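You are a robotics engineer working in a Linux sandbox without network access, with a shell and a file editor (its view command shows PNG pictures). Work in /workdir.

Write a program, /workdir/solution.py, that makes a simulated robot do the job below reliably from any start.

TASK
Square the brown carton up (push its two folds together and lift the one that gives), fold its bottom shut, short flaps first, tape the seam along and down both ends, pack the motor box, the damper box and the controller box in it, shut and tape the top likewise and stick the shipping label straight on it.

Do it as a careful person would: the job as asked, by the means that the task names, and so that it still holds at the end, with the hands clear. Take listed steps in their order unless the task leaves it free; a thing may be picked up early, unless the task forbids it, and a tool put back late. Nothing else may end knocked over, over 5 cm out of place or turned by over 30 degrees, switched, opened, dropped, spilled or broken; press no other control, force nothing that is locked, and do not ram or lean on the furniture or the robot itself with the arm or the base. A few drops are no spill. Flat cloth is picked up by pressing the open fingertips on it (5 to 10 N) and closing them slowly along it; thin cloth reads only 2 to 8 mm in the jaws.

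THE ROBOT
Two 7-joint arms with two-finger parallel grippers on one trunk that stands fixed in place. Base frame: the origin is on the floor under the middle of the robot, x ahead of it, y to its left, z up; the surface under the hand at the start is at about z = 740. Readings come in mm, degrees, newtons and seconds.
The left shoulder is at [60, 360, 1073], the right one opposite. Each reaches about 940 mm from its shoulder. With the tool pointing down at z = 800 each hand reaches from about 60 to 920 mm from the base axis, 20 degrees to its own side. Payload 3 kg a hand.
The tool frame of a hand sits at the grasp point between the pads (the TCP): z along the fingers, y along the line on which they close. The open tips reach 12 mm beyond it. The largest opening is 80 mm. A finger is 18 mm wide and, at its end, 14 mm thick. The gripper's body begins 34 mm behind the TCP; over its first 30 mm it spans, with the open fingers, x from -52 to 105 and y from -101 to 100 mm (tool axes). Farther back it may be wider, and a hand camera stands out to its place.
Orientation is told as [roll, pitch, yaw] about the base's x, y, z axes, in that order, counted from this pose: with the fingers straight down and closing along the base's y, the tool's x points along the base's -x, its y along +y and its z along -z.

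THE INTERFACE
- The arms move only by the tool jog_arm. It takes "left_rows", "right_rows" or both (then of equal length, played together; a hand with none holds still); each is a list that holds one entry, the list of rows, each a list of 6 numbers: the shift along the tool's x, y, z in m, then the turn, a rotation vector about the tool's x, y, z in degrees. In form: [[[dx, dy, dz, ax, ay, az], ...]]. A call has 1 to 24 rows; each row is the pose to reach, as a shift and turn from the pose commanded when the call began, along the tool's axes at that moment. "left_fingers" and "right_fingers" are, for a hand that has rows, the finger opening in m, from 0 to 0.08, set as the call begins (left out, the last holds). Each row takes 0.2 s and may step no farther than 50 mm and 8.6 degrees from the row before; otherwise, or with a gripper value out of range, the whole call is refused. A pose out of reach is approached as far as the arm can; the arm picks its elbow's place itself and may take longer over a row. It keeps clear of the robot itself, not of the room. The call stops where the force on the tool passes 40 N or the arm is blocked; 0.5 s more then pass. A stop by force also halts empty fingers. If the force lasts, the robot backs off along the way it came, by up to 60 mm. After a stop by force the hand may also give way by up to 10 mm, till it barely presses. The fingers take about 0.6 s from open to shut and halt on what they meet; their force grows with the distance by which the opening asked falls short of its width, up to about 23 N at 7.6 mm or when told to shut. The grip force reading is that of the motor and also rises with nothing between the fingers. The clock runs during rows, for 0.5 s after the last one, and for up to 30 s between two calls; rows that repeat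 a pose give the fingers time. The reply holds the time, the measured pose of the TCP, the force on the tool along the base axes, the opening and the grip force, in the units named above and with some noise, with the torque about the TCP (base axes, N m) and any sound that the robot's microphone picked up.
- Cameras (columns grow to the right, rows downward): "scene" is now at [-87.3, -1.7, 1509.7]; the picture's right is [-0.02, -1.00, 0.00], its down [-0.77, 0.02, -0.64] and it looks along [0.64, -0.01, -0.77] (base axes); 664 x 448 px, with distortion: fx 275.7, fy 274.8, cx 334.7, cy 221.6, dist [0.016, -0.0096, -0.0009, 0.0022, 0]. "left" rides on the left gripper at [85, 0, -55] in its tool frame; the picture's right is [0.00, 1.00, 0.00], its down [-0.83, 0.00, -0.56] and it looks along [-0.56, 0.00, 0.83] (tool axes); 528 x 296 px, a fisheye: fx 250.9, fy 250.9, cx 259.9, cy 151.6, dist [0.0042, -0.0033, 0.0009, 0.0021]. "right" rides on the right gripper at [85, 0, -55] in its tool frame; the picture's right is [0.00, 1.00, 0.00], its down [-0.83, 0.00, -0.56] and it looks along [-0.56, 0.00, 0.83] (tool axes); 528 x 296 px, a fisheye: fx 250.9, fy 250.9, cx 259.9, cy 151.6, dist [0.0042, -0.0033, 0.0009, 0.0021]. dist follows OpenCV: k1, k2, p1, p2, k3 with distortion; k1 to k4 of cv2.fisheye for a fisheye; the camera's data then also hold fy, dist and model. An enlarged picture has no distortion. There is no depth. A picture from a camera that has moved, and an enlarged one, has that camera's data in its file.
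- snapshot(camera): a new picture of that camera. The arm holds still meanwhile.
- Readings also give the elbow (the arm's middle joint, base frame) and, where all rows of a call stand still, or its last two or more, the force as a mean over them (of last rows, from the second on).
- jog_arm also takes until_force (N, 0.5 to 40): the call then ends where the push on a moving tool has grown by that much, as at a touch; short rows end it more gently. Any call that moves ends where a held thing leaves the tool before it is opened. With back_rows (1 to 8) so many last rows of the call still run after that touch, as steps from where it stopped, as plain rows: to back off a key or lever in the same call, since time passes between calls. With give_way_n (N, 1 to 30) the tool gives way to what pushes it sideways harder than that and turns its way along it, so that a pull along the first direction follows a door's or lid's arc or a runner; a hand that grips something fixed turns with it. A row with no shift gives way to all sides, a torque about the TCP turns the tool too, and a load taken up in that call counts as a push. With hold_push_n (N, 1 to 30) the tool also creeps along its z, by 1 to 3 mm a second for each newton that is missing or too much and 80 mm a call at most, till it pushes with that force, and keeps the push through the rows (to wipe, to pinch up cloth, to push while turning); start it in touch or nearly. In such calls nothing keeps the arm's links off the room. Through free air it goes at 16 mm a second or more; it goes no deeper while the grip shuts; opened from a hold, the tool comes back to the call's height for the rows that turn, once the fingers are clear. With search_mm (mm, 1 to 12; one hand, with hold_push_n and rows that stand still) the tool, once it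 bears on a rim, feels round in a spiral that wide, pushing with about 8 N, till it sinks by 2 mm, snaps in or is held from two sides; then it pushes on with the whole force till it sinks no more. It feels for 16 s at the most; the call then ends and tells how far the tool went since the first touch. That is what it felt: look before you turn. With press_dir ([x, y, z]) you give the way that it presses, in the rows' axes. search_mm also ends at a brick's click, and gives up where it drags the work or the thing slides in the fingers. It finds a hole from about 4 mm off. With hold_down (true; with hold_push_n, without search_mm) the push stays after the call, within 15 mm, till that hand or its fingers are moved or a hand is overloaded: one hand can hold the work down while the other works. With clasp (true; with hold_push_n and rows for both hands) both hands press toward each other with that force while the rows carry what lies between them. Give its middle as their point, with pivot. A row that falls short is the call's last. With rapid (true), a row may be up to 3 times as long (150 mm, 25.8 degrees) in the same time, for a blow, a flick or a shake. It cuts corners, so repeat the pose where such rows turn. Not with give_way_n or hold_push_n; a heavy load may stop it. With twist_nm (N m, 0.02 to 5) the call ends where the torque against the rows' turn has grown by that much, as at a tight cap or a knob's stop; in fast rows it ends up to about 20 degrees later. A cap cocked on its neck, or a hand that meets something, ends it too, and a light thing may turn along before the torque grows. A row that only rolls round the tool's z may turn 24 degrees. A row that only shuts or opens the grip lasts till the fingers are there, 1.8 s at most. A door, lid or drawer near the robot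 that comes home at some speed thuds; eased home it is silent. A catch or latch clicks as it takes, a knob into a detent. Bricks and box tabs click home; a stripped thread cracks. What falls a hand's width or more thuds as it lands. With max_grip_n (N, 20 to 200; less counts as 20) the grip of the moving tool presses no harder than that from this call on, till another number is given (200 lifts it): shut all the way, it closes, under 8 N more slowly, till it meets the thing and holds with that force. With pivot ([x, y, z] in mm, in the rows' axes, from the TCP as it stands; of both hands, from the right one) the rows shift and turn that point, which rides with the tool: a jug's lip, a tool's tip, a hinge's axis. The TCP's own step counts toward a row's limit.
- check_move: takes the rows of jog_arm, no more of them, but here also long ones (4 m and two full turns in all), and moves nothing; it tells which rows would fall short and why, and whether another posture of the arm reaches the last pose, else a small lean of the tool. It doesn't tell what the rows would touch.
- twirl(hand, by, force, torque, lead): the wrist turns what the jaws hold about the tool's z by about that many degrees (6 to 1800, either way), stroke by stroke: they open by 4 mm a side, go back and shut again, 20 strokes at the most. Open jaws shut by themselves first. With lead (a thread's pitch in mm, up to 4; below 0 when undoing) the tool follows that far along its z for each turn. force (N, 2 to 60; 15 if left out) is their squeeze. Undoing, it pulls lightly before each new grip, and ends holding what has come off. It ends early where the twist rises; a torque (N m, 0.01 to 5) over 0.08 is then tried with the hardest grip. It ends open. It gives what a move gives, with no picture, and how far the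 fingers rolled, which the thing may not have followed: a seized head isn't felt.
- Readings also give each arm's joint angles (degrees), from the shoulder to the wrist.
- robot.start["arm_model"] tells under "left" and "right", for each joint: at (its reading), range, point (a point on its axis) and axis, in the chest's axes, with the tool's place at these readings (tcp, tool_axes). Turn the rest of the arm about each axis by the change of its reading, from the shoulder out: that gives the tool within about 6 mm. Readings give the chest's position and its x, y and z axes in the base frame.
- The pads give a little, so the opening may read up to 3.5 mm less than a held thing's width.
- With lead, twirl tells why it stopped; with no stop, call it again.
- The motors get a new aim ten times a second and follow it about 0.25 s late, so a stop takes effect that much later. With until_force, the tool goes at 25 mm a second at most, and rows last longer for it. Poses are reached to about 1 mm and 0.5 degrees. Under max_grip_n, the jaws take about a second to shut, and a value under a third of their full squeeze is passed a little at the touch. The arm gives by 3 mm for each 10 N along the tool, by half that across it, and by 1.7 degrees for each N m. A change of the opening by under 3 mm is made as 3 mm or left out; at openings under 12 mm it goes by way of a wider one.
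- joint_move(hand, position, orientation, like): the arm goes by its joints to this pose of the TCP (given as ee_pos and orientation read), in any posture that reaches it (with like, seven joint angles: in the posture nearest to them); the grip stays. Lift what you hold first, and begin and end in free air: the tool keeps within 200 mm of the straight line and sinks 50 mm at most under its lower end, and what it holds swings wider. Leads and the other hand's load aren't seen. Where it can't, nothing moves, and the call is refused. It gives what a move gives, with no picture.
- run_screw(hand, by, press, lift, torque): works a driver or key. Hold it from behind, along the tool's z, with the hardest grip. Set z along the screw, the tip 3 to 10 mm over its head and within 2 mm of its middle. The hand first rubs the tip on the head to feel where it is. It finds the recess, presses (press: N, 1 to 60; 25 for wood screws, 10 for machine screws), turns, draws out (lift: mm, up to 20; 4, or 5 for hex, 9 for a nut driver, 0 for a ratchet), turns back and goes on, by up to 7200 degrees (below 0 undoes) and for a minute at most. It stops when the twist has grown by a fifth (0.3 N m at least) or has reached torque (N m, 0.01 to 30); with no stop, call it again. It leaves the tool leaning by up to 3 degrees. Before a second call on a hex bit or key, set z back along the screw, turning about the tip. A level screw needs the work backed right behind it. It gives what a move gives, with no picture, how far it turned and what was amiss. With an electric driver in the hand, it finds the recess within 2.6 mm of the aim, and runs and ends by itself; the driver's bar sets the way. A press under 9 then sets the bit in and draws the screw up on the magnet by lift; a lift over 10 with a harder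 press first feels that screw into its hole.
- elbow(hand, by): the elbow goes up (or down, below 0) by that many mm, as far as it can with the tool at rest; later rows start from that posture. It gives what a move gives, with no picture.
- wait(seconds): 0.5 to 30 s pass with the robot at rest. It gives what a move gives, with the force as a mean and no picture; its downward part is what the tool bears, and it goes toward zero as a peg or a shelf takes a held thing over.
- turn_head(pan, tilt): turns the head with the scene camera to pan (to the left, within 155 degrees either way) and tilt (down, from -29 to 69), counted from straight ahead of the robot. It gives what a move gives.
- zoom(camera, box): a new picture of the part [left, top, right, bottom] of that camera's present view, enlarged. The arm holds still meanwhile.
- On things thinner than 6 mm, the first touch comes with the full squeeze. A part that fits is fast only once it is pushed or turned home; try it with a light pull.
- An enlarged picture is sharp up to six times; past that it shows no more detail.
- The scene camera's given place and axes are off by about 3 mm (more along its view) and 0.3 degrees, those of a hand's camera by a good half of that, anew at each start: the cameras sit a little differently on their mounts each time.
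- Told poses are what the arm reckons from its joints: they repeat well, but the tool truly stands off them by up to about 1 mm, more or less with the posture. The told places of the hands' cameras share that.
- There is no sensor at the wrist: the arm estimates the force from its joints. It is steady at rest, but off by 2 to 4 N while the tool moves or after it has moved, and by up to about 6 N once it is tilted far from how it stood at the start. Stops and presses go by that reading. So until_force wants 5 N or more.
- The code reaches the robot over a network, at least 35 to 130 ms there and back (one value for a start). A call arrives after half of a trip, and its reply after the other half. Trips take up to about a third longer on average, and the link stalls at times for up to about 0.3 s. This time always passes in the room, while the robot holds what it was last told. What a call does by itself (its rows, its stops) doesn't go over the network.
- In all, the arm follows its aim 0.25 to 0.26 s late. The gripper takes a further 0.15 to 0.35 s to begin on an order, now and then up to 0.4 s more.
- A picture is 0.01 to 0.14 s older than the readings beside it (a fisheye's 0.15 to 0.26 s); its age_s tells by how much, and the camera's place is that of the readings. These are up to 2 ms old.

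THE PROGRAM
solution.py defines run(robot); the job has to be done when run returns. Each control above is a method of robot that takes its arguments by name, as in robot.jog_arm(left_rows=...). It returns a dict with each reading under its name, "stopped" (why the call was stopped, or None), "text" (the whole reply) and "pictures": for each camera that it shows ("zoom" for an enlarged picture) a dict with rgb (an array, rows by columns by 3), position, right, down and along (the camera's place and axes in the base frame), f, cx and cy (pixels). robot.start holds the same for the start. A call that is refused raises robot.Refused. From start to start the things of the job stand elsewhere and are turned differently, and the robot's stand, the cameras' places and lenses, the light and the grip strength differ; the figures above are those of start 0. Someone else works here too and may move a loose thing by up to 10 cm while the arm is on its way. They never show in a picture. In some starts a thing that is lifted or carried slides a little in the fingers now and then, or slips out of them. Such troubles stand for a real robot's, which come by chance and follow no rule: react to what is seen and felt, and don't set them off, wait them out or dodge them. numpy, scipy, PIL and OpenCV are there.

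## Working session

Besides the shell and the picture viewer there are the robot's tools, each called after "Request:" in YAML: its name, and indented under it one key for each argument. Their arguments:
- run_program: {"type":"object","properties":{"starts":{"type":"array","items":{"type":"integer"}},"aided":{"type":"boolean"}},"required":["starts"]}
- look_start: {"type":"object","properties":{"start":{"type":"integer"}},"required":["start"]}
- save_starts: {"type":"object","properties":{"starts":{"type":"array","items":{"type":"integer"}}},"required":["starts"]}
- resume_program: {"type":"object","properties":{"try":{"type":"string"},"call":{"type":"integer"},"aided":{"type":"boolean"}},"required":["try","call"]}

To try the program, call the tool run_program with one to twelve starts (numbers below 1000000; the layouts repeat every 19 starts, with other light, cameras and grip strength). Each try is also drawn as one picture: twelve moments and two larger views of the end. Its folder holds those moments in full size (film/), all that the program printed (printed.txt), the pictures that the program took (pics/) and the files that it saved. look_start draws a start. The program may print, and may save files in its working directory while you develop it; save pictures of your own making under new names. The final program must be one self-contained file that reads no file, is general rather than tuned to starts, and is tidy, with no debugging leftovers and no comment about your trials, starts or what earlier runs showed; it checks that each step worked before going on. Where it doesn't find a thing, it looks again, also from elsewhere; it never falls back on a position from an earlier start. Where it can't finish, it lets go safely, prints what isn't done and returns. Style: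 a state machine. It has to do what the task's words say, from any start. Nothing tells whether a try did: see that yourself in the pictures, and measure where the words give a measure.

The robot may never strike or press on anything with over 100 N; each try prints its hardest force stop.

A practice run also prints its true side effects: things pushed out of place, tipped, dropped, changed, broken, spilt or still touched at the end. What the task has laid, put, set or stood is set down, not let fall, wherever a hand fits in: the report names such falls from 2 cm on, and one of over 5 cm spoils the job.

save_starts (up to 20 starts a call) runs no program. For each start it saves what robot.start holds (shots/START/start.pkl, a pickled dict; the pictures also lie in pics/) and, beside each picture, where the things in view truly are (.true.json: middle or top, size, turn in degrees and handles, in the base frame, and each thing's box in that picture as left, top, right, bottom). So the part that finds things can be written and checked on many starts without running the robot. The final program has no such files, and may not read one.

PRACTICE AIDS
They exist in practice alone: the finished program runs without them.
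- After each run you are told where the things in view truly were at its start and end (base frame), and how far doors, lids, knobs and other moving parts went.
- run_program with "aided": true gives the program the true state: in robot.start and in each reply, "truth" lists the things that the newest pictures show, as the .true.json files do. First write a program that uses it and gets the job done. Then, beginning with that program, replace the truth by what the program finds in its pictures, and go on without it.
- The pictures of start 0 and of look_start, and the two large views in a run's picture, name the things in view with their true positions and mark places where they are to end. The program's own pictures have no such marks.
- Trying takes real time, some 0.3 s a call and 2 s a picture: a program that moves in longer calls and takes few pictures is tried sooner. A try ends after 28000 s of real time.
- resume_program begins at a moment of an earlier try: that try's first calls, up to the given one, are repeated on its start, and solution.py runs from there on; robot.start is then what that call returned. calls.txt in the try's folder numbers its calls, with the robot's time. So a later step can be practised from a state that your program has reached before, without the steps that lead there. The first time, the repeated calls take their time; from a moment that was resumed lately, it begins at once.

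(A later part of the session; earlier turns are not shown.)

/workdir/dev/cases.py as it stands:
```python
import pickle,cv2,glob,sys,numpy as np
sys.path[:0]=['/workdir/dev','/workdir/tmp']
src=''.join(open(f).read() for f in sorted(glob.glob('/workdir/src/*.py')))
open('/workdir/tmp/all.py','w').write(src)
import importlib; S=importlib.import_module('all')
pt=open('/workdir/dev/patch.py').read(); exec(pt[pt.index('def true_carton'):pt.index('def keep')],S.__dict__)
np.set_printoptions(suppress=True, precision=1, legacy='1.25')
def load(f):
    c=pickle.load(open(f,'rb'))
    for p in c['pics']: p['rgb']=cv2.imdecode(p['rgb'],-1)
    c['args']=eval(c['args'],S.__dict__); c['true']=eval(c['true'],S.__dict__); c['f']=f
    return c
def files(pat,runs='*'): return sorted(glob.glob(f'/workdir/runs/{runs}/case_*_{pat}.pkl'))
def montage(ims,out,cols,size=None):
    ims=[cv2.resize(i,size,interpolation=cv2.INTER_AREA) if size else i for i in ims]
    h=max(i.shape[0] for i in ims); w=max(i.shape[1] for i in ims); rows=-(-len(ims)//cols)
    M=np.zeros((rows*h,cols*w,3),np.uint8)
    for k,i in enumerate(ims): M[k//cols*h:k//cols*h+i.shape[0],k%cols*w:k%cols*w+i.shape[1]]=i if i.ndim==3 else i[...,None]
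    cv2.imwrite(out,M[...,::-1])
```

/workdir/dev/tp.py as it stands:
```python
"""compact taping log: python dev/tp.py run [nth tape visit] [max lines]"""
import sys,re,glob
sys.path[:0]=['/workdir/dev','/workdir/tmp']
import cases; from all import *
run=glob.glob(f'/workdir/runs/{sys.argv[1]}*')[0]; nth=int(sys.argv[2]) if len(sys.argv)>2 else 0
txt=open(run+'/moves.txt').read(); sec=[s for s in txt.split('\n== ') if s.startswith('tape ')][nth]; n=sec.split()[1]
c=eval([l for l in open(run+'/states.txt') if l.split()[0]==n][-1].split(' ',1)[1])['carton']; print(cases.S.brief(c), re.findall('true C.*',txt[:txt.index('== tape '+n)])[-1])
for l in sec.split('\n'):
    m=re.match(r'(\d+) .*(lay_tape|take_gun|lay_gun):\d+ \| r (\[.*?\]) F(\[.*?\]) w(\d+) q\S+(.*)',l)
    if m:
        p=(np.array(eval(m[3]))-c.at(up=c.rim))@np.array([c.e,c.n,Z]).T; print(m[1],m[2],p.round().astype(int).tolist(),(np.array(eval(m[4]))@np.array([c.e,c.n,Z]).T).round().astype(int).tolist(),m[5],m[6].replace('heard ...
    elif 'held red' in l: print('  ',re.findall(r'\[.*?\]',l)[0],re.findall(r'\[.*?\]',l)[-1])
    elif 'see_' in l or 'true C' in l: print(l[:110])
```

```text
truly, at the end (base frame, mm): brown carton middle [563.0, -175.0, 792.0], turned -172.0 degrees; motor box middle [664.0, -527.0, 765.0], turned -180.0 degrees; brown carton inside top [552.0, -99.0, 748.0], turned -172.0 degrees; damper box middle [500.0, 250.0, 757.0], turned -135.0 degrees; controller box middle [469.0, -397.0, 755.0], turned -90.0 degrees; shipping label middle [713.0, 154.0, 815.0], turned -97.0 degrees; red tape gun middle [597.0, -459.0, 769.0], turned 30.0 degrees; spare tape roll middle [895.0, -555.0, 764.0], turned -90.0 degrees; spinner cap middle [725.0, -755.0, 751.0], turned -90.0 degrees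; knurled shaft nut middle [725.0, -835.0, 747.0], turned -90.0 degrees; brown carton front top flap middle [567.0, -199.0, 873.0], turned to -39.1 degrees (shut 90.0, open 0.0); spare tape roll middle [985.0, -455.0, 764.0], turned -90.0 degrees; spare motor middle [495.0, 630.0, 763.0], turned -90.0 degrees; long propeller middle [855.0, -825.0, 746.0], turned -90.0 degrees; lens filter tin middle [495.0, 725.0, 761.0], turned -90.0 degrees; motor bell middle [725.0, -925.0, 758.0], turned -90.0 degrees
truly, parts that move: brown carton back bottom flap turns from 90 (shut) to 0 (open) degrees: 0 at the start, -2.4 to 90.4 on the way, 90.2 at the end; brown carton back wall turns from 90 (shut) to 0 (open) degrees: 178 at the start, 45 to 178 on the way, 92.5 at the end; brown carton back top flap turns from 90 (shut) to 0 (open) degrees: 0 at the start, -80 to 3.6 on the way, -39 at the end; brown carton front bottom flap turns from 90 (shut) to 0 (open) degrees: 0 at the start, 0 to 90.4 on the way, 90.3 at the end; brown carton left bottom flap turns from 90 (shut) to 0 (open) degrees: 0 at the start, 0 to 159.9 on the way, 90.9 at the end; brown carton left wall turns from 90 (shut) to 0 (open) degrees: 2 at the start, 2 to 135 on the way, 87.5 at the end; brown carton front top flap turns from 90 (shut) to 0 (open) degrees: 0 at the start, -80.4 to 2.3 on the way, -39.1 at the end; brown carton right bottom flap turns from 90 (shut) to 0 (open) degrees: -0 at the start, -0 to 156.7 on the way, 90 at the end
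clear_table: stopped in row 8 (right hand): the force on the tool changed by as much as was asked; the commanded pose now lies on the row's line, as far along as the tool got
pack: the motor box has moved
pack: the motor box has moved
pack: the motor box has moved
too much trouble 303
calls 303 real 699

start 68: the program ran to its end; ended at 932 s after 475 calls; force stops 0; side effects: none; picture: runs/086_start68/film.png
truly, at the start (base frame, mm): brown carton middle [595.0, -272.0, 742.0], turned -94.0 degrees; motor box middle [498.0, 40.0, 765.0], turned 14.0 degrees; brown carton inside top [550.0, -269.0, 818.0], turned -94.0 degrees; damper box middle [607.0, 142.0, 757.0], turned -35.0 degrees; controller box middle [580.0, -63.0, 755.0], turned 157.0 degrees; shipping label middle [733.0, 71.0, 815.0], turned -83.0 degrees; brown carton back wall middle [584.0, -422.0, 751.0], turned to 178.0 degrees (shut 90.0, open 0.0); brown carton back bottom flap middle [495.0, -415.0, 751.0], turned to 0.0 degrees (shut 90.0, open 0.0); brown carton left wall middle [597.0, -237.0, 748.0], turned to 2.0 degrees (shut 90.0, open 0.0); brown carton front bottom flap middle [506.0, -266.0, 742.0], turned to 0.0 degrees (shut 90.0, open 0.0); brown carton left bottom flap middle [513.0, -231.0, 748.0], turned to 0.0 degrees (shut 90.0, open 0.0); brown carton back top flap middle [672.0, -429.0, 751.0], turned to 0.0 degrees (shut 90.0, open 0.0); brown carton front top flap middle [683.0, -279.0, 742.0], turned to 0.0 degrees (shut 90.0, open 0.0); brown carton left top flap middle [682.0, -244.0, 748.0], turned to 0.0 degrees (shut 90.0, open 0.0); label feeder middle [759.0, 75.0, 777.0], turned -83.0 degrees; landing cloth middle [595.0, 289.0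, 760.0], its own corners [[621.0, 389.0, 741.0], [656.0, 310.0, 756.0], [626.0, 238.0, 782.0], [478.0, 326.0, 741.0]], 23% lying open
truly, at the end (base frame, mm): brown carton middle [617.0, -328.0, 792.0], turned -156.0 degrees; brown carton inside top [585.0, -259.0, 748.0], turned -156.0 degrees; controller box middle [570.0, -235.0, 808.0], turned -66.0 degrees; shipping label middle [566.0, -229.0, 845.0], turned 114.0 degrees; brown carton right top flap middle [515.0, -289.0, 836.0], turned to 94.3 degrees (shut 90.0, open 0.0); brown carton right wall middle [481.0, -306.0, 792.0], turned to 87.5 degrees (shut 90.0, open 0.0); brown carton front top flap middle [601.0, -294.0, 843.0], turned to 90.3 degrees (shut 90.0, open 0.0); lens filter tin middle [545.0, 625.0, 761.0], turned -90.0 degrees; spare motor middle [545.0, 530.0, 763.0], turned -90.0 degrees; spare battery middle [545.0, 720.0, 762.0], turned -90.0 degrees; brown carton back top flap middle [564.0, -226.0, 843.0], turned to 90.3 degrees (shut 90.0, open 0.0); brown carton right bottom flap middle [515.0, -289.0, 745.0], turned to 89.7 degrees (shut 90.0, open 0.0); wind meter middle [650.0, 578.0, 760.0], turned -90.0 degrees; brown carton left top flap middle [650.0, -231.0, 837.0], turned to 92.6 degrees (shut 90.0, open 0.0); spare battery middle [650.0, 673.0, 762.0], turned -90.0 degrees
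truly, parts that move: brown carton back wall turns from 90 (shut) to 0 (open) degrees: 178 at the start, 45 to 178 on the way, 92.5 at the end; brown carton back bottom flap turns from 90 (shut) to 0 (open) degrees: 0 at the start, -2.1 to 90.4 on the way, 90 at the end; brown carton left wall turns from 90 (shut) to 0 (open) degrees: 2 at the start, 2 to 135 on the way, 87.5 at the end; brown carton front bottom flap turns from 90 (shut) to 0 (open) degrees: 0 at the start, 0 to 90.4 on the way, 90 at the end; brown carton left bottom flap turns from 90 (shut) to 0 (open) degrees: 0 at the start, 0 to 159.1 on the way, 90.2 at the end; brown carton back top flap turns from 90 (shut) to 0 (open) degrees: 0 at the start, -79.6 to 90.4 on the way, 90.3 at the end; brown carton front top flap turns from 90 (shut) to 0 (open) degrees: 0 at the start, -81.2 to 90.4 on the way, 90.3 at the end; brown carton left top flap turns from 90 (shut) to 0 (open) degrees: 0 at the start, 0 to 158.2 on the way, 92.6 at the end
   reach 229 pack:1837 put_in:1855 right hand out of reach, approached as far as the arm can: row 1
   reach 267 pack:1837 put_in:1855 right hand out of reach, approached as far as the arm can: row 1
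   reach 291 pack:1837 put_in:1855 right hand out of reach, approached as far as the arm can: row 1
   reach 451 lay_label:1895 rise:1334 left hand out of reach, approached as far as the arm can: row 5 (row 5: the arm would meet the other arm; short by 31.0 mm and 0.0 degrees)
lay_label: a pose was out of reach
   reach 453 let_go:2030 rise:1334 left hand out of reach, approached as far as the arm can: row 1 (row 1: the arm would meet the other arm; short by 19.0 mm and 0.0 degrees)
letting go: a pose was out of reach
All done.
calls 475 real 964

start 69: the program ran to its end; ended at 824 s after 404 calls; force stops 1, the hardest at 40 N; side effects: none; picture: runs/086_start69/film.png
truly, at the start (base frame, mm): brown carton middle [598.0, -212.0, 742.0], turned -140.0 degrees; motor box middle [392.0, -155.0, 765.0], turned -166.0 degrees; brown carton inside top [570.0, -177.0, 818.0], turned -140.0 degrees; damper box middle [426.0, 98.0, 757.0], turned -112.0 degrees; controller box middle [551.0, 109.0, 755.0], turned 107.0 degrees; shipping label middle [667.0, 78.0, 815.0], turned -56.0 degrees; label feeder middle [688.0, 92.0, 777.0], turned -56.0 degrees; brown carton back wall middle [483.0, -307.0, 751.0], turned to 178.0 degrees (shut 90.0, open 0.0); brown carton right bottom flap middle [401.0, -264.0, 744.0], turned to -0.0 degrees (shut 90.0, open 0.0); brown carton back bottom flap middle [426.0, -239.0, 751.0], turned to 0.0 degrees (shut 90.0, open 0.0); brown carton back top flap middle [539.0, -376.0, 751.0], turned to 0.0 degrees (shut 90.0, open 0.0); landing cloth middle [495.0, 289.0, 760.0], its own corners [[521.0, 389.0, 741.0], [556.0, 310.0, 756.0], [526.0, 238.0, 782.0], [378.0, 326.0, 741.0]], 23% lying open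; brown carton front bottom flap middle [542.0, -143.0, 742.0], turned to 0.0 degrees (shut 90.0, open 0.0); brown carton left wall middle [625.0, -190.0, 748.0], turned to 2.0 degrees (shut 90.0, open 0.0); brown carton front top flap middle [655.0, -280.0, 742.0], turned to 0.0 degrees (shut 90.0, open 0.0); brown carton left bottom flap middle [571.0, -124.0, 748.0], turned to 0.0 degrees (shut 90.0, open 0.0)
truly, at the end (base frame, mm): brown carton middle [607.0, -332.0, 866.0], turned 25.0 degrees; motor box middle [376.0, -17.0, 765.0], turned -180.0 degrees; brown carton inside top [574.0, -263.0, 911.0], turned 25.0 degrees; damper box middle [426.0, 98.0, 757.0], turned -112.0 degrees; controller box middle [376.0, -585.0, 755.0], turned -91.0 degrees; shipping label middle [667.0, 78.0, 815.0], turned -56.0 degrees; brown carton left bottom flap middle [511.0, -294.0, 910.0], turned to 94.9 degrees (shut 90.0, open 0.0); brown carton left wall middle [476.0, -309.0, 866.0], turned to 87.4 degrees (shut 90.0, open 0.0); brown carton front bottom flap middle [591.0, -297.0, 917.0], turned to 90.2 degrees (shut 90.0, open 0.0); lens filter tin middle [445.0, 625.0, 761.0], turned -90.0 degrees; brown carton back bottom flap middle [564.0, -225.0, 917.0], turned to 90.3 degrees (shut 90.0, open 0.0); spare motor middle [445.0, 530.0, 763.0], turned -90.0 degrees; spare battery middle [445.0, 720.0, 762.0], turned -90.0 degrees; brown carton left top flap middle [476.0, -309.0, 782.0], turned to 0.0 degrees (shut 90.0, open 0.0); wind meter middle [550.0, 578.0, 760.0], turned -90.0 degrees; spare battery middle [550.0, 673.0, 762.0], turned -90.0 degrees
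truly, parts that move: brown carton back wall turns from 90 (shut) to 0 (open) degrees: 178 at the start, 45 to 178 on the way, 92.6 at the end; brown carton right bottom flap turns from 90 (shut) to 0 (open) degrees: -0 at the start, -0 to 155.3 on the way, 91 at the end; brown carton back bottom flap turns from 90 (shut) to 0 (open) degrees: 0 at the start, -2.1 to 90.3 on the way, 90.3 at the end; brown carton back top flap turns from 90 (shut) to 0 (open) degrees: 0 at the start, -0.5 to 3.9 on the way, 0.4 at the end; brown carton front bottom flap turns from 90 (shut) to 0 (open) degrees: 0 at the start, 0 to 90.4 on the way, 90.2 at the end; brown carton left wall turns from 90 (shut) to 0 (open) degrees: 2 at the start, 2 to 135 on the way, 87.4 at the end; brown carton front top flap turns from 90 (shut) to 0 (open) degrees: 0 at the start, -2.2 to 2.1 on the way, 1.4 at the end; brown carton left bottom flap turns from 90 (shut) to 0 (open) degrees: 0 at the start, 0 to 161.9 on the way, 94.9 at the end
tape: stopped in row 4 (right hand): the force on the tool passed its limit at 40 N (the readings are from after the stop); the commanded pose is now the measured one
tape: the tape has gaps
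tape: the tape has gaps
tape: the tape has gaps
too much trouble 404
calls 404 real 1000

start 70: the program ran to its end; ended at 1024 s after 526 calls; force stops 0; side effects: none; picture: runs/086_start70/film.png
truly, at the start (base frame, mm): brown carton middle [713.0, -237.0, 742.0], turned -137.0 degrees; motor box middle [486.0, -31.0, 765.0], turned 13.0 degrees; brown carton inside top [682.0, -204.0, 818.0], turned -137.0 degrees; damper box middle [485.0, 60.0, 757.0], turned -35.0 degrees; controller box middle [604.0, 16.0, 755.0], turned -109.0 degrees; shipping label middle [740.0, 5.0, 815.0], turned -90.0 degrees; landing cloth middle [595.0, 239.0, 760.0], its own corners [[621.0, 339.0, 741.0], [656.0, 260.0, 756.0], [626.0, 188.0, 782.0], [478.0, 276.0, 741.0]], 23% lying open; label feeder middle [766.0, 5.0, 777.0], turned -90.0 degrees; brown carton back bottom flap middle [542.0, -273.0, 751.0], turned to 0.0 degrees (shut 90.0, open 0.0); brown carton right bottom flap middle [519.0, -300.0, 744.0], turned to -0.0 degrees (shut 90.0, open 0.0); brown carton back wall middle [602.0, -339.0, 751.0], turned to 178.0 degrees (shut 90.0, open 0.0); brown carton back top flap middle [662.0, -404.0, 751.0], turned to 0.0 degrees (shut 90.0, open 0.0); brown carton front bottom flap middle [652.0, -172.0, 742.0], turned to 0.0 degrees (shut 90.0, open 0.0); brown carton left bottom flap middle [681.0, -151.0, 748.0], turned to 0.0 degrees (shut 90.0, open 0.0); brown carton left wall middle [738.0, -214.0, 748.0], turned to 2.0 degrees (shut 90.0, open 0.0); brown carton front top flap middle [773.0, -303.0, 742.0], turned to 0.0 degrees (shut 90.0, open 0.0)
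truly, at the end (base frame, mm): brown carton middle [617.0, -330.0, 792.0], turned -156.0 degrees; motor box middle [565.0, -223.0, 768.0], turned 24.0 degrees; brown carton inside top [585.0, -260.0, 748.0], turned -156.0 degrees; controller box middle [573.0, -239.0, 808.0], turned -65.0 degrees; shipping label middle [568.0, -235.0, 845.0], turned 114.0 degrees; brown carton back top flap middle [563.0, -227.0, 843.0], turned to 90.3 degrees (shut 90.0, open 0.0); brown carton front top flap middle [601.0, -295.0, 843.0], turned to 90.3 degrees (shut 90.0, open 0.0); brown carton right top flap middle [514.0, -290.0, 838.0], turned to 91.9 degrees (shut 90.0, open 0.0); brown carton left top flap middle [650.0, -232.0, 837.0], turned to 93.8 degrees (shut 90.0, open 0.0); brown carton back wall middle [548.0, -192.0, 792.0], turned to 92.5 degrees (shut 90.0, open 0.0); brown carton right wall middle [480.0, -307.0, 792.0], turned to 87.5 degrees (shut 90.0, open 0.0); brown carton left wall middle [684.0, -215.0, 792.0], turned to 87.5 degrees (shut 90.0, open 0.0); brown carton right bottom flap middle [514.0, -290.0, 745.0], turned to 89.7 degrees (shut 90.0, open 0.0); brown carton back bottom flap middle [563.0, -227.0, 742.0], turned to 90.0 degrees (shut 90.0, open 0.0); brown carton front bottom flap middle [601.0, -295.0, 742.0], turned to 90.0 degrees (shut 90.0, open 0.0); brown carton left bottom flap middle [650.0, -232.0, 746.0], turned to 90.4 degrees (shut 90.0, open 0.0)
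truly, parts that move: brown carton back bottom flap turns from 90 (shut) to 0 (open) degrees: 0 at the start, -2.1 to 90.4 on the way, 90 at the end; brown carton right bottom flap turns from 90 (shut) to 0 (open) degrees: -0 at the start, -0 to 156.4 on the way, 89.7 at the end; brown carton back wall turns from 90 (shut) to 0 (open) degrees: 178 at the start, 45 to 178 on the way, 92.5 at the end; brown carton back top flap turns from 90 (shut) to 0 (open) degrees: 0 at the start, -79.1 to 90.4 on the way, 90.3 at the end; brown carton front bottom flap turns from 90 (shut) to 0 (open) degrees: 0 at the start, 0 to 90.4 on the way, 90 at the end; brown carton left bottom flap turns from 90 (shut) to 0 (open) degrees: 0 at the start, 0 to 159.7 on the way, 90.4 at the end; brown carton left wall turns from 90 (shut) to 0 (open) degrees: 2 at the start, 2 to 135 on the way, 87.5 at the end; brown carton front top flap turns from 90 (shut) to 0 (open) degrees: 0 at the start, -80.3 to 90.4 on the way, 90.3 at the end
   reach 245 pack:1837 put_in:1855 right hand out of reach, approached as far as the arm can: row 1
   reach 269 pack:1837 put_in:1855 right hand out of reach, approached as far as the arm can: row 1
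pack: the controller box is not in the hand
   reach 322 pack:1837 put_in:1855 right hand out of reach, approached as far as the arm can: row 1
tape: stopped in row 5 (right hand): the held thing left the tool; the commanded pose is now the measured one
   reach 504 lay_label:1895 rise:1334 left hand out of reach, approached as far as the arm can: row 5 (row 5: the arm would meet the other arm; short by 18.0 mm and 0.0 degrees)
lay_label: a pose was out of reach
   reach 506 let_go:2030 rise:1334 left hand out of reach, approached as far as the arm can: row 1 (row 1: the arm would meet the other arm; short by 10.0 mm and 0.0 degrees)
letting go: a pose was out of reach
too much trouble 526
calls 526 real 1040

start 71: the program ran to its end; ended at 955 s after 469 calls; force stops 0; side effects: none; picture: runs/086_start71/film.png
truly, at the start (base frame, mm): brown carton middle [591.0, -304.0, 742.0], turned -75.0 degrees; motor box middle [571.0, -37.0, 765.0], turned -41.0 degrees; brown carton inside top [548.0, -315.0, 818.0], turned -75.0 degrees; damper box middle [616.0, 75.0, 757.0], turned -177.0 degrees; controller box middle [723.0, -76.0, 755.0], turned 121.0 degrees; shipping label middle [796.0, 60.0, 815.0], turned -65.0 degrees; brown carton back bottom flap middle [543.0, -471.0, 751.0], turned to 0.0 degrees (shut 90.0, open 0.0); brown carton back wall middle [629.0, -449.0, 751.0], turned to 178.0 degrees (shut 90.0, open 0.0); brown carton front bottom flap middle [505.0, -326.0, 742.0], turned to 0.0 degrees (shut 90.0, open 0.0); brown carton left bottom flap middle [500.0, -291.0, 748.0], turned to 0.0 degrees (shut 90.0, open 0.0); brown carton left wall middle [582.0, -270.0, 748.0], turned to 2.0 degrees (shut 90.0, open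 0.0); brown carton back top flap middle [715.0, -426.0, 751.0], turned to 0.0 degrees (shut 90.0, open 0.0); brown carton front top flap middle [677.0, -281.0, 742.0], turned to 0.0 degrees (shut 90.0, open 0.0); brown carton left top flap middle [664.0, -248.0, 748.0], turned to 0.0 degrees (shut 90.0, open 0.0); landing cloth middle [645.0, 239.0, 760.0], its own corners [[671.0, 339.0, 741.0], [706.0, 260.0, 756.0], [676.0, 188.0, 782.0], [528.0, 276.0, 741.0]], 23% lying open; red tape gun middle [725.0, -599.0, 769.0], turned 9.0 degrees
truly, at the end (base frame, mm): brown carton middle [645.0, -336.0, 792.0], turned -171.0 degrees; motor box middle [623.0, -218.0, 768.0], turned -81.0 degrees; brown carton inside top [633.0, -260.0, 748.0], turned -171.0 degrees; shipping label middle [623.0, -228.0, 845.0], turned 99.0 degrees; brown carton right top flap middle [557.0, -271.0, 838.0], turned to 92.3 degrees (shut 90.0, open 0.0); brown carton front top flap middle [639.0, -298.0, 843.0], turned to 90.3 degrees (shut 90.0, open 0.0); brown carton right wall middle [519.0, -278.0, 792.0], turned to 87.5 degrees (shut 90.0, open 0.0); lens filter tin middle [595.0, 575.0, 761.0], turned -90.0 degrees; spare battery middle [595.0, 670.0, 762.0], turned -90.0 degrees; spare motor middle [595.0, 480.0, 763.0], turned -90.0 degrees; brown carton back top flap middle [620.0, -223.0, 843.0], turned to 90.3 degrees (shut 90.0, open 0.0)
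truly, parts that move: brown carton back bottom flap turns from 90 (shut) to 0 (open) degrees: 0 at the start, -2.2 to 90.3 on the way, 90 at the end; brown carton back wall turns from 90 (shut) to 0 (open) degrees: 178 at the start, 45 to 178 on the way, 92.5 at the end; brown carton front bottom flap turns from 90 (shut) to 0 (open) degrees: 0 at the start, 0 to 90.4 on the way, 90 at the end; brown carton left bottom flap turns from 90 (shut) to 0 (open) degrees: 0 at the start, 0 to 160.1 on the way, 90.6 at the end; brown carton left wall turns from 90 (shut) to 0 (open) degrees: 2 at the start, 2 to 135 on the way, 87.5 at the end; brown carton back top flap turns from 90 (shut) to 0 (open) degrees: 0 at the start, -79.1 to 90.4 on the way, 90.3 at the end; brown carton front top flap turns from 90 (shut) to 0 (open) degrees: 0 at the start, -79.9 to 90.4 on the way, 90.3 at the end; brown carton left top flap turns from 90 (shut) to 0 (open) degrees: 0 at the start, 0 to 156.8 on the way, 91.9 at the end
   reach 244 pack:1837 put_in:1855 right hand out of reach, approached as far as the arm can: row 1
   reach 268 pack:1837 put_in:1855 right hand out of reach, approached as far as the arm can: row 1
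   reach 291 pack:1837 put_in:1855 right hand out of reach, approached as far as the arm can: row 1
All done.
calls 469 real 1011

start 74: the program ran to its end; ended at 838 s after 442 calls; force stops 0; side effects: none; picture: runs/086_start74/film.png
truly, at the start (base frame, mm): brown carton middle [465.0, -240.0, 742.0], turned -90.0 degrees; motor box middle [637.0, -131.0, 765.0], turned -54.0 degrees; brown carton inside top [420.0, -240.0, 818.0], turned -90.0 degrees; damper box middle [384.0, 66.0, 757.0], turned -169.0 degrees; controller box middle [460.0, -72.0, 755.0], turned 76.0 degrees; shipping label middle [590.0, 5.0, 815.0], turned -90.0 degrees; label feeder middle [616.0, 5.0, 777.0], turned -90.0 degrees; brown carton back bottom flap middle [376.0, -390.0, 751.0], turned to 0.0 degrees (shut 90.0, open 0.0); brown carton back wall middle [465.0, -390.0, 751.0], turned to 178.0 degrees (shut 90.0, open 0.0); brown carton front bottom flap middle [376.0, -240.0, 742.0], turned to 0.0 degrees (shut 90.0, open 0.0); brown carton left bottom flap middle [380.0, -205.0, 748.0], turned to 0.0 degrees (shut 90.0, open 0.0); brown carton left wall middle [465.0, -205.0, 748.0], turned to 2.0 degrees (shut 90.0, open 0.0); outgoing parcel middle [845.0, 45.0, 775.0], turned -86.0 degrees; brown carton back top flap middle [554.0, -390.0, 751.0], turned to 0.0 degrees (shut 90.0, open 0.0); brown carton front top flap middle [554.0, -240.0, 742.0], turned to 0.0 degrees (shut 90.0, open 0.0); brown carton left top flap middle [550.0, -205.0, 748.0], turned to 0.0 degrees (shut 90.0, open 0.0)
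truly, at the end (base frame, mm): brown carton middle [558.0, -354.0, 866.0], turned 26.0 degrees; motor box middle [566.0, 114.0, 765.0], turned 90.0 degrees; brown carton inside top [525.0, -285.0, 911.0], turned 26.0 degrees; damper box middle [656.0, -500.0, 757.0], turned 135.0 degrees; controller box middle [416.0, -559.0, 755.0], turned 0.0 degrees; shipping label middle [590.0, 5.0, 815.0], turned -90.0 degrees; brown carton left bottom flap middle [462.0, -317.0, 912.0], turned to 91.4 degrees (shut 90.0, open 0.0); brown carton front bottom flap middle [541.0, -320.0, 917.0], turned to 90.1 degrees (shut 90.0, open 0.0); brown carton left wall middle [427.0, -332.0, 866.0], turned to 87.4 degrees (shut 90.0, open 0.0); brown carton back bottom flap middle [514.0, -247.0, 917.0], turned to 90.4 degrees (shut 90.0, open 0.0); lens filter tin middle [395.0, 575.0, 761.0], turned -90.0 degrees; brown carton right bottom flap middle [593.0, -250.0, 911.0], turned to 93.3 degrees (shut 90.0, open 0.0); spare battery middle [395.0, 670.0, 762.0], turned -90.0 degrees; spare battery middle [500.0, 623.0, 762.0], turned -90.0 degrees; brown carton left top flap middle [427.0, -332.0, 782.0], turned to 0.0 degrees (shut 90.0, open 0.0); spare motor middle [395.0, 480.0, 763.0], turned -90.0 degrees
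truly, parts that move: brown carton back bottom flap turns from 90 (shut) to 0 (open) degrees: 0 at the start, -2 to 90.4 on the way, 90.4 at the end; brown carton back wall turns from 90 (shut) to 0 (open) degrees: 178 at the start, 45 to 178 on the way, 92.6 at the end; brown carton front bottom flap turns from 90 (shut) to 0 (open) degrees: 0 at the start, 0 to 90.4 on the way, 90.1 at the end; brown carton left bottom flap turns from 90 (shut) to 0 (open) degrees: 0 at the start, 0 to 156.3 on the way, 91.4 at the end; brown carton left wall turns from 90 (shut) to 0 (open) degrees: 2 at the start, 2 to 135 on the way, 87.4 at the end; brown carton back top flap turns from 90 (shut) to 0 (open) degrees: 0 at the start, -0.1 to 3.8 on the way, 0.6 at the end; brown carton front top flap turns from 90 (shut) to 0 (open) degrees: 0 at the start, -2.1 to 2.3 on the way, 1.4 at the end; brown carton left top flap turns from 90 (shut) to 0 (open) degrees: 0 at the start, 0 to 0 on the way, 0 at the end
tape: the tape has gaps
tape: the tape has gaps
tape: the tape has gaps
tape: the tape has gaps
too much trouble 442
calls 442 real 1049

start 75: the program ran to its end; ended at 1011 s after 489 calls; force stops 1, the hardest at 43 N; side effects: none; picture: runs/086_start75/film.png
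truly, at the start (base frame, mm): brown carton middle [523.0, -67.0, 742.0], turned -86.0 degrees; motor box middle [333.0, 97.0, 765.0], turned 139.0 degrees; brown carton inside top [479.0, -71.0, 818.0], turned -86.0 degrees; damper box middle [363.0, 200.0, 757.0], turned 145.0 degrees; controller box middle [476.0, 135.0, 755.0], turned -130.0 degrees; shipping label middle [619.0, 131.0, 815.0], turned -54.0 degrees; carton leaflet middle [792.0, -168.0, 873.0], turned -92.0 degrees; brown carton back top flap middle [623.0, -210.0, 751.0], turned to 0.0 degrees (shut 90.0, open 0.0); brown carton back wall middle [534.0, -217.0, 751.0], turned to 178.0 degrees (shut 90.0, open 0.0); label feeder middle [640.0, 147.0, 777.0], turned -54.0 degrees; brown carton front top flap middle [612.0, -61.0, 742.0], turned to 0.0 degrees (shut 90.0, open 0.0); brown carton back bottom flap middle [446.0, -223.0, 751.0], turned to 0.0 degrees (shut 90.0, open 0.0); red tape gun middle [510.0, -469.0, 769.0], turned 25.0 degrees; landing cloth middle [445.0, 389.0, 760.0], its own corners [[471.0, 489.0, 741.0], [506.0, 410.0, 756.0], [476.0, 338.0, 782.0], [328.0, 426.0, 741.0]], 23% lying open; brown carton left top flap middle [605.0, -26.0, 748.0], turned to 0.0 degrees (shut 90.0, open 0.0); brown carton left wall middle [520.0, -32.0, 748.0], turned to 2.0 degrees (shut 90.0, open 0.0)
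truly, at the end (base frame, mm): brown carton middle [556.0, -203.0, 792.0], turned -145.0 degrees; brown carton inside top [513.0, -140.0, 748.0], turned -145.0 degrees; shipping label middle [489.0, -116.0, 845.0], turned 125.0 degrees; spare motor middle [395.0, 630.0, 763.0], turned -90.0 degrees; red tape gun middle [504.0, -467.0, 769.0], turned 25.0 degrees; lens filter tin middle [395.0, 725.0, 761.0], turned -90.0 degrees; wind meter middle [500.0, 678.0, 760.0], turned -90.0 degrees; spare battery middle [500.0, 773.0, 762.0], turned -90.0 degrees; spare battery middle [395.0, 820.0, 762.0], turned -90.0 degrees; landing cloth middle [445.0, 389.0, 760.0], its own corners [[471.0, 489.0, 741.0], [506.0, 410.0, 756.0], [476.0, 338.0, 782.0], [328.0, 426.0, 741.0]], 23% lying open; brown carton right top flap middle [449.0, -182.0, 837.0], turned to 93.1 degrees (shut 90.0, open 0.0); brown carton right wall middle [418.0, -205.0, 792.0], turned to 87.5 degrees (shut 90.0, open 0.0); brown carton front top flap middle [535.0, -171.0, 843.0], turned to 90.3 degrees (shut 90.0, open 0.0)
truly, parts that move: brown carton back top flap turns from 90 (shut) to 0 (open) degrees: 0 at the start, -80.1 to 90.4 on the way, 90.3 at the end; brown carton back wall turns from 90 (shut) to 0 (open) degrees: 178 at the start, 45 to 178 on the way, 92.5 at the end; brown carton front top flap turns from 90 (shut) to 0 (open) degrees: 0 at the start, -80.4 to 90.4 on the way, 90.3 at the end; brown carton back bottom flap turns from 90 (shut) to 0 (open) degrees: 0 at the start, -2.3 to 90.4 on the way, 90 at the end; brown carton left top flap turns from 90 (shut) to 0 (open) degrees: 0 at the start, 0 to 159 on the way, 93.2 at the end; brown carton left wall turns from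 90 (shut) to 0 (open) degrees: 2 at the start, 2 to 135 on the way, 87.5 at the end; brown carton front bottom flap turns from 90 (shut) to 0 (open) degrees: 0 at the start, 0 to 90.4 on the way, 90 at the end; brown carton right bottom flap turns from 90 (shut) to 0 (open) degrees: -0 at the start, -0 to 160.1 on the way, 90.8 at the end
   reach 260 pack:1837 put_in:1855 right hand out of reach, approached as far as the arm can: row 1
   reach 284 pack:1837 put_in:1855 right hand out of reach, approached as far as the arm can: row 1
   reach 307 pack:1837 put_in:1855 right hand out of reach, approached as far as the arm can: row 1
tape: stopped in row 4 (right hand): the force on the tool passed its limit at 43 N (the readings are from after the stop); the commanded pose is now the measured one
All done.
calls 489 real 1094
```

```bash
cd /workdir && ls runs | tail -20 && python dev/tp.py 086_start62 0 | head -120
```

```text
083_start68
083_start69
083_start70
083_start72
083_start74
083_start75
084_start74
085_start68
086_start58
086_start59
086_start62
086_start64
086_start65
086_start66
086_start68
086_start69
086_start70
086_start71
086_start74
086_start75
C(550.5 -285.6 26.9 bottom up 86.8 45.0 46.0 101 86 False) true C(548.0 -285.5 26.0 bottom up 87.4 43.0 45.8 96.7 89.6 False)
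169 take_gun [-165, -361, -103] [-1, 0, 1] 46 170 take_gun [-166, -360, -148] [0, -1, 2] 46 171 take_gun [-160, -362, -149] [1, 0, 0] 46 172 take_gun [-159, -361, -149] [0, 2, 1] 22    [-42, 17, 14] [47, 0, -15]
   [-42, 18, 14] [47, 1, -15]
177 lay_tape [167, 0, 138] [2, -1, -2] 22    [-43, 18, 13] [47, 0, -16]
179 lay_tape [149, 0, 181] [5, -1, -4] 22  !! rip   [-42, 18, 13] [46, -1, -15]
181 lay_tape [134, -1, 201] [2, -1, -4] 22    [-42, 17, 14] [46, 0, -15]
183 lay_tape [134, 0, 198] [4, -2, 4] 22  !! snap, rip   [-42, 17, 14] [46, 0, -15]
185 lay_tape [87, 0, 198] [4, 0, 5] 22  !! rip   [-42, 17, 14] [46, -1, -15]
189 lay_tape [-55, -1, 190] [3, 0, 3] 23  !! rip, rip, rip190 lay_tape [-189, -1, 150] [3, -1, 3] 23  !! rip, rip, rip, rip191 lay_tape [-238, 0, 148] [1, 0, 2] 23  !! rip   [-41, 20, 13] [48, -3, -15]
193 lay_tape [-245, 0, 133] [-2, 0, -1] 22    [-42, 16, 13] [48, 1, -15]
195 lay_tape [-241, -1, 96] [0, -1, -2] 23    [-43, 15, 13] [47, 2, -15]
197 lay_tape [-253, 0, 134] [1, -2, -4] 23    [-43, 16, 13] [47, 2, -15]
199 lay_tape [-236, -1, 96] [-2, 1, -1] 23    [-44, 13, 12] [47, 4, -15]
201 lay_tape [-252, -1, 134] [1, 2, -4] 23    [-43, 14, 13] [47, 4, -15]
203 lay_tape [-232, -1, 222] [3, 0, -4] 23 204 lay_tape [-223, -1, 243] [0, -1, -4] 23    [-44, 14, 13] [47, 3, -15]
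207 lay_gun [-222, -1, 303] [2, 0, -4] 23  !! snap   [-43, 16, 13] [48, 2, -15]
209 lay_gun [-166, -360, -46] [-1, 0, -4] 22 210 lay_gun [-167, -361, -131] [1, 0, -4] 22    [-42, 17, 14] [47, 1, -15]
212 lay_gun [-167, -361, -149] [-1, 0, -1] 22    [-43, 17, 14] [46, 0, -15]
214 lay_gun [-167, -361, -150] [0, 0, 3] 50 215 lay_gun [-166, -360, -101] [0, 0, -2] 50     see_carton  C(549.8 -284.1 26.7 bottom up 86.8 94.5 89.5 90 90 False) 0.9s
      true C(547.0 -283.5 26.0 bottom up 87.4 90.3 90.1 96.7 90.0 False)
    see_tape  False 0.0s
```

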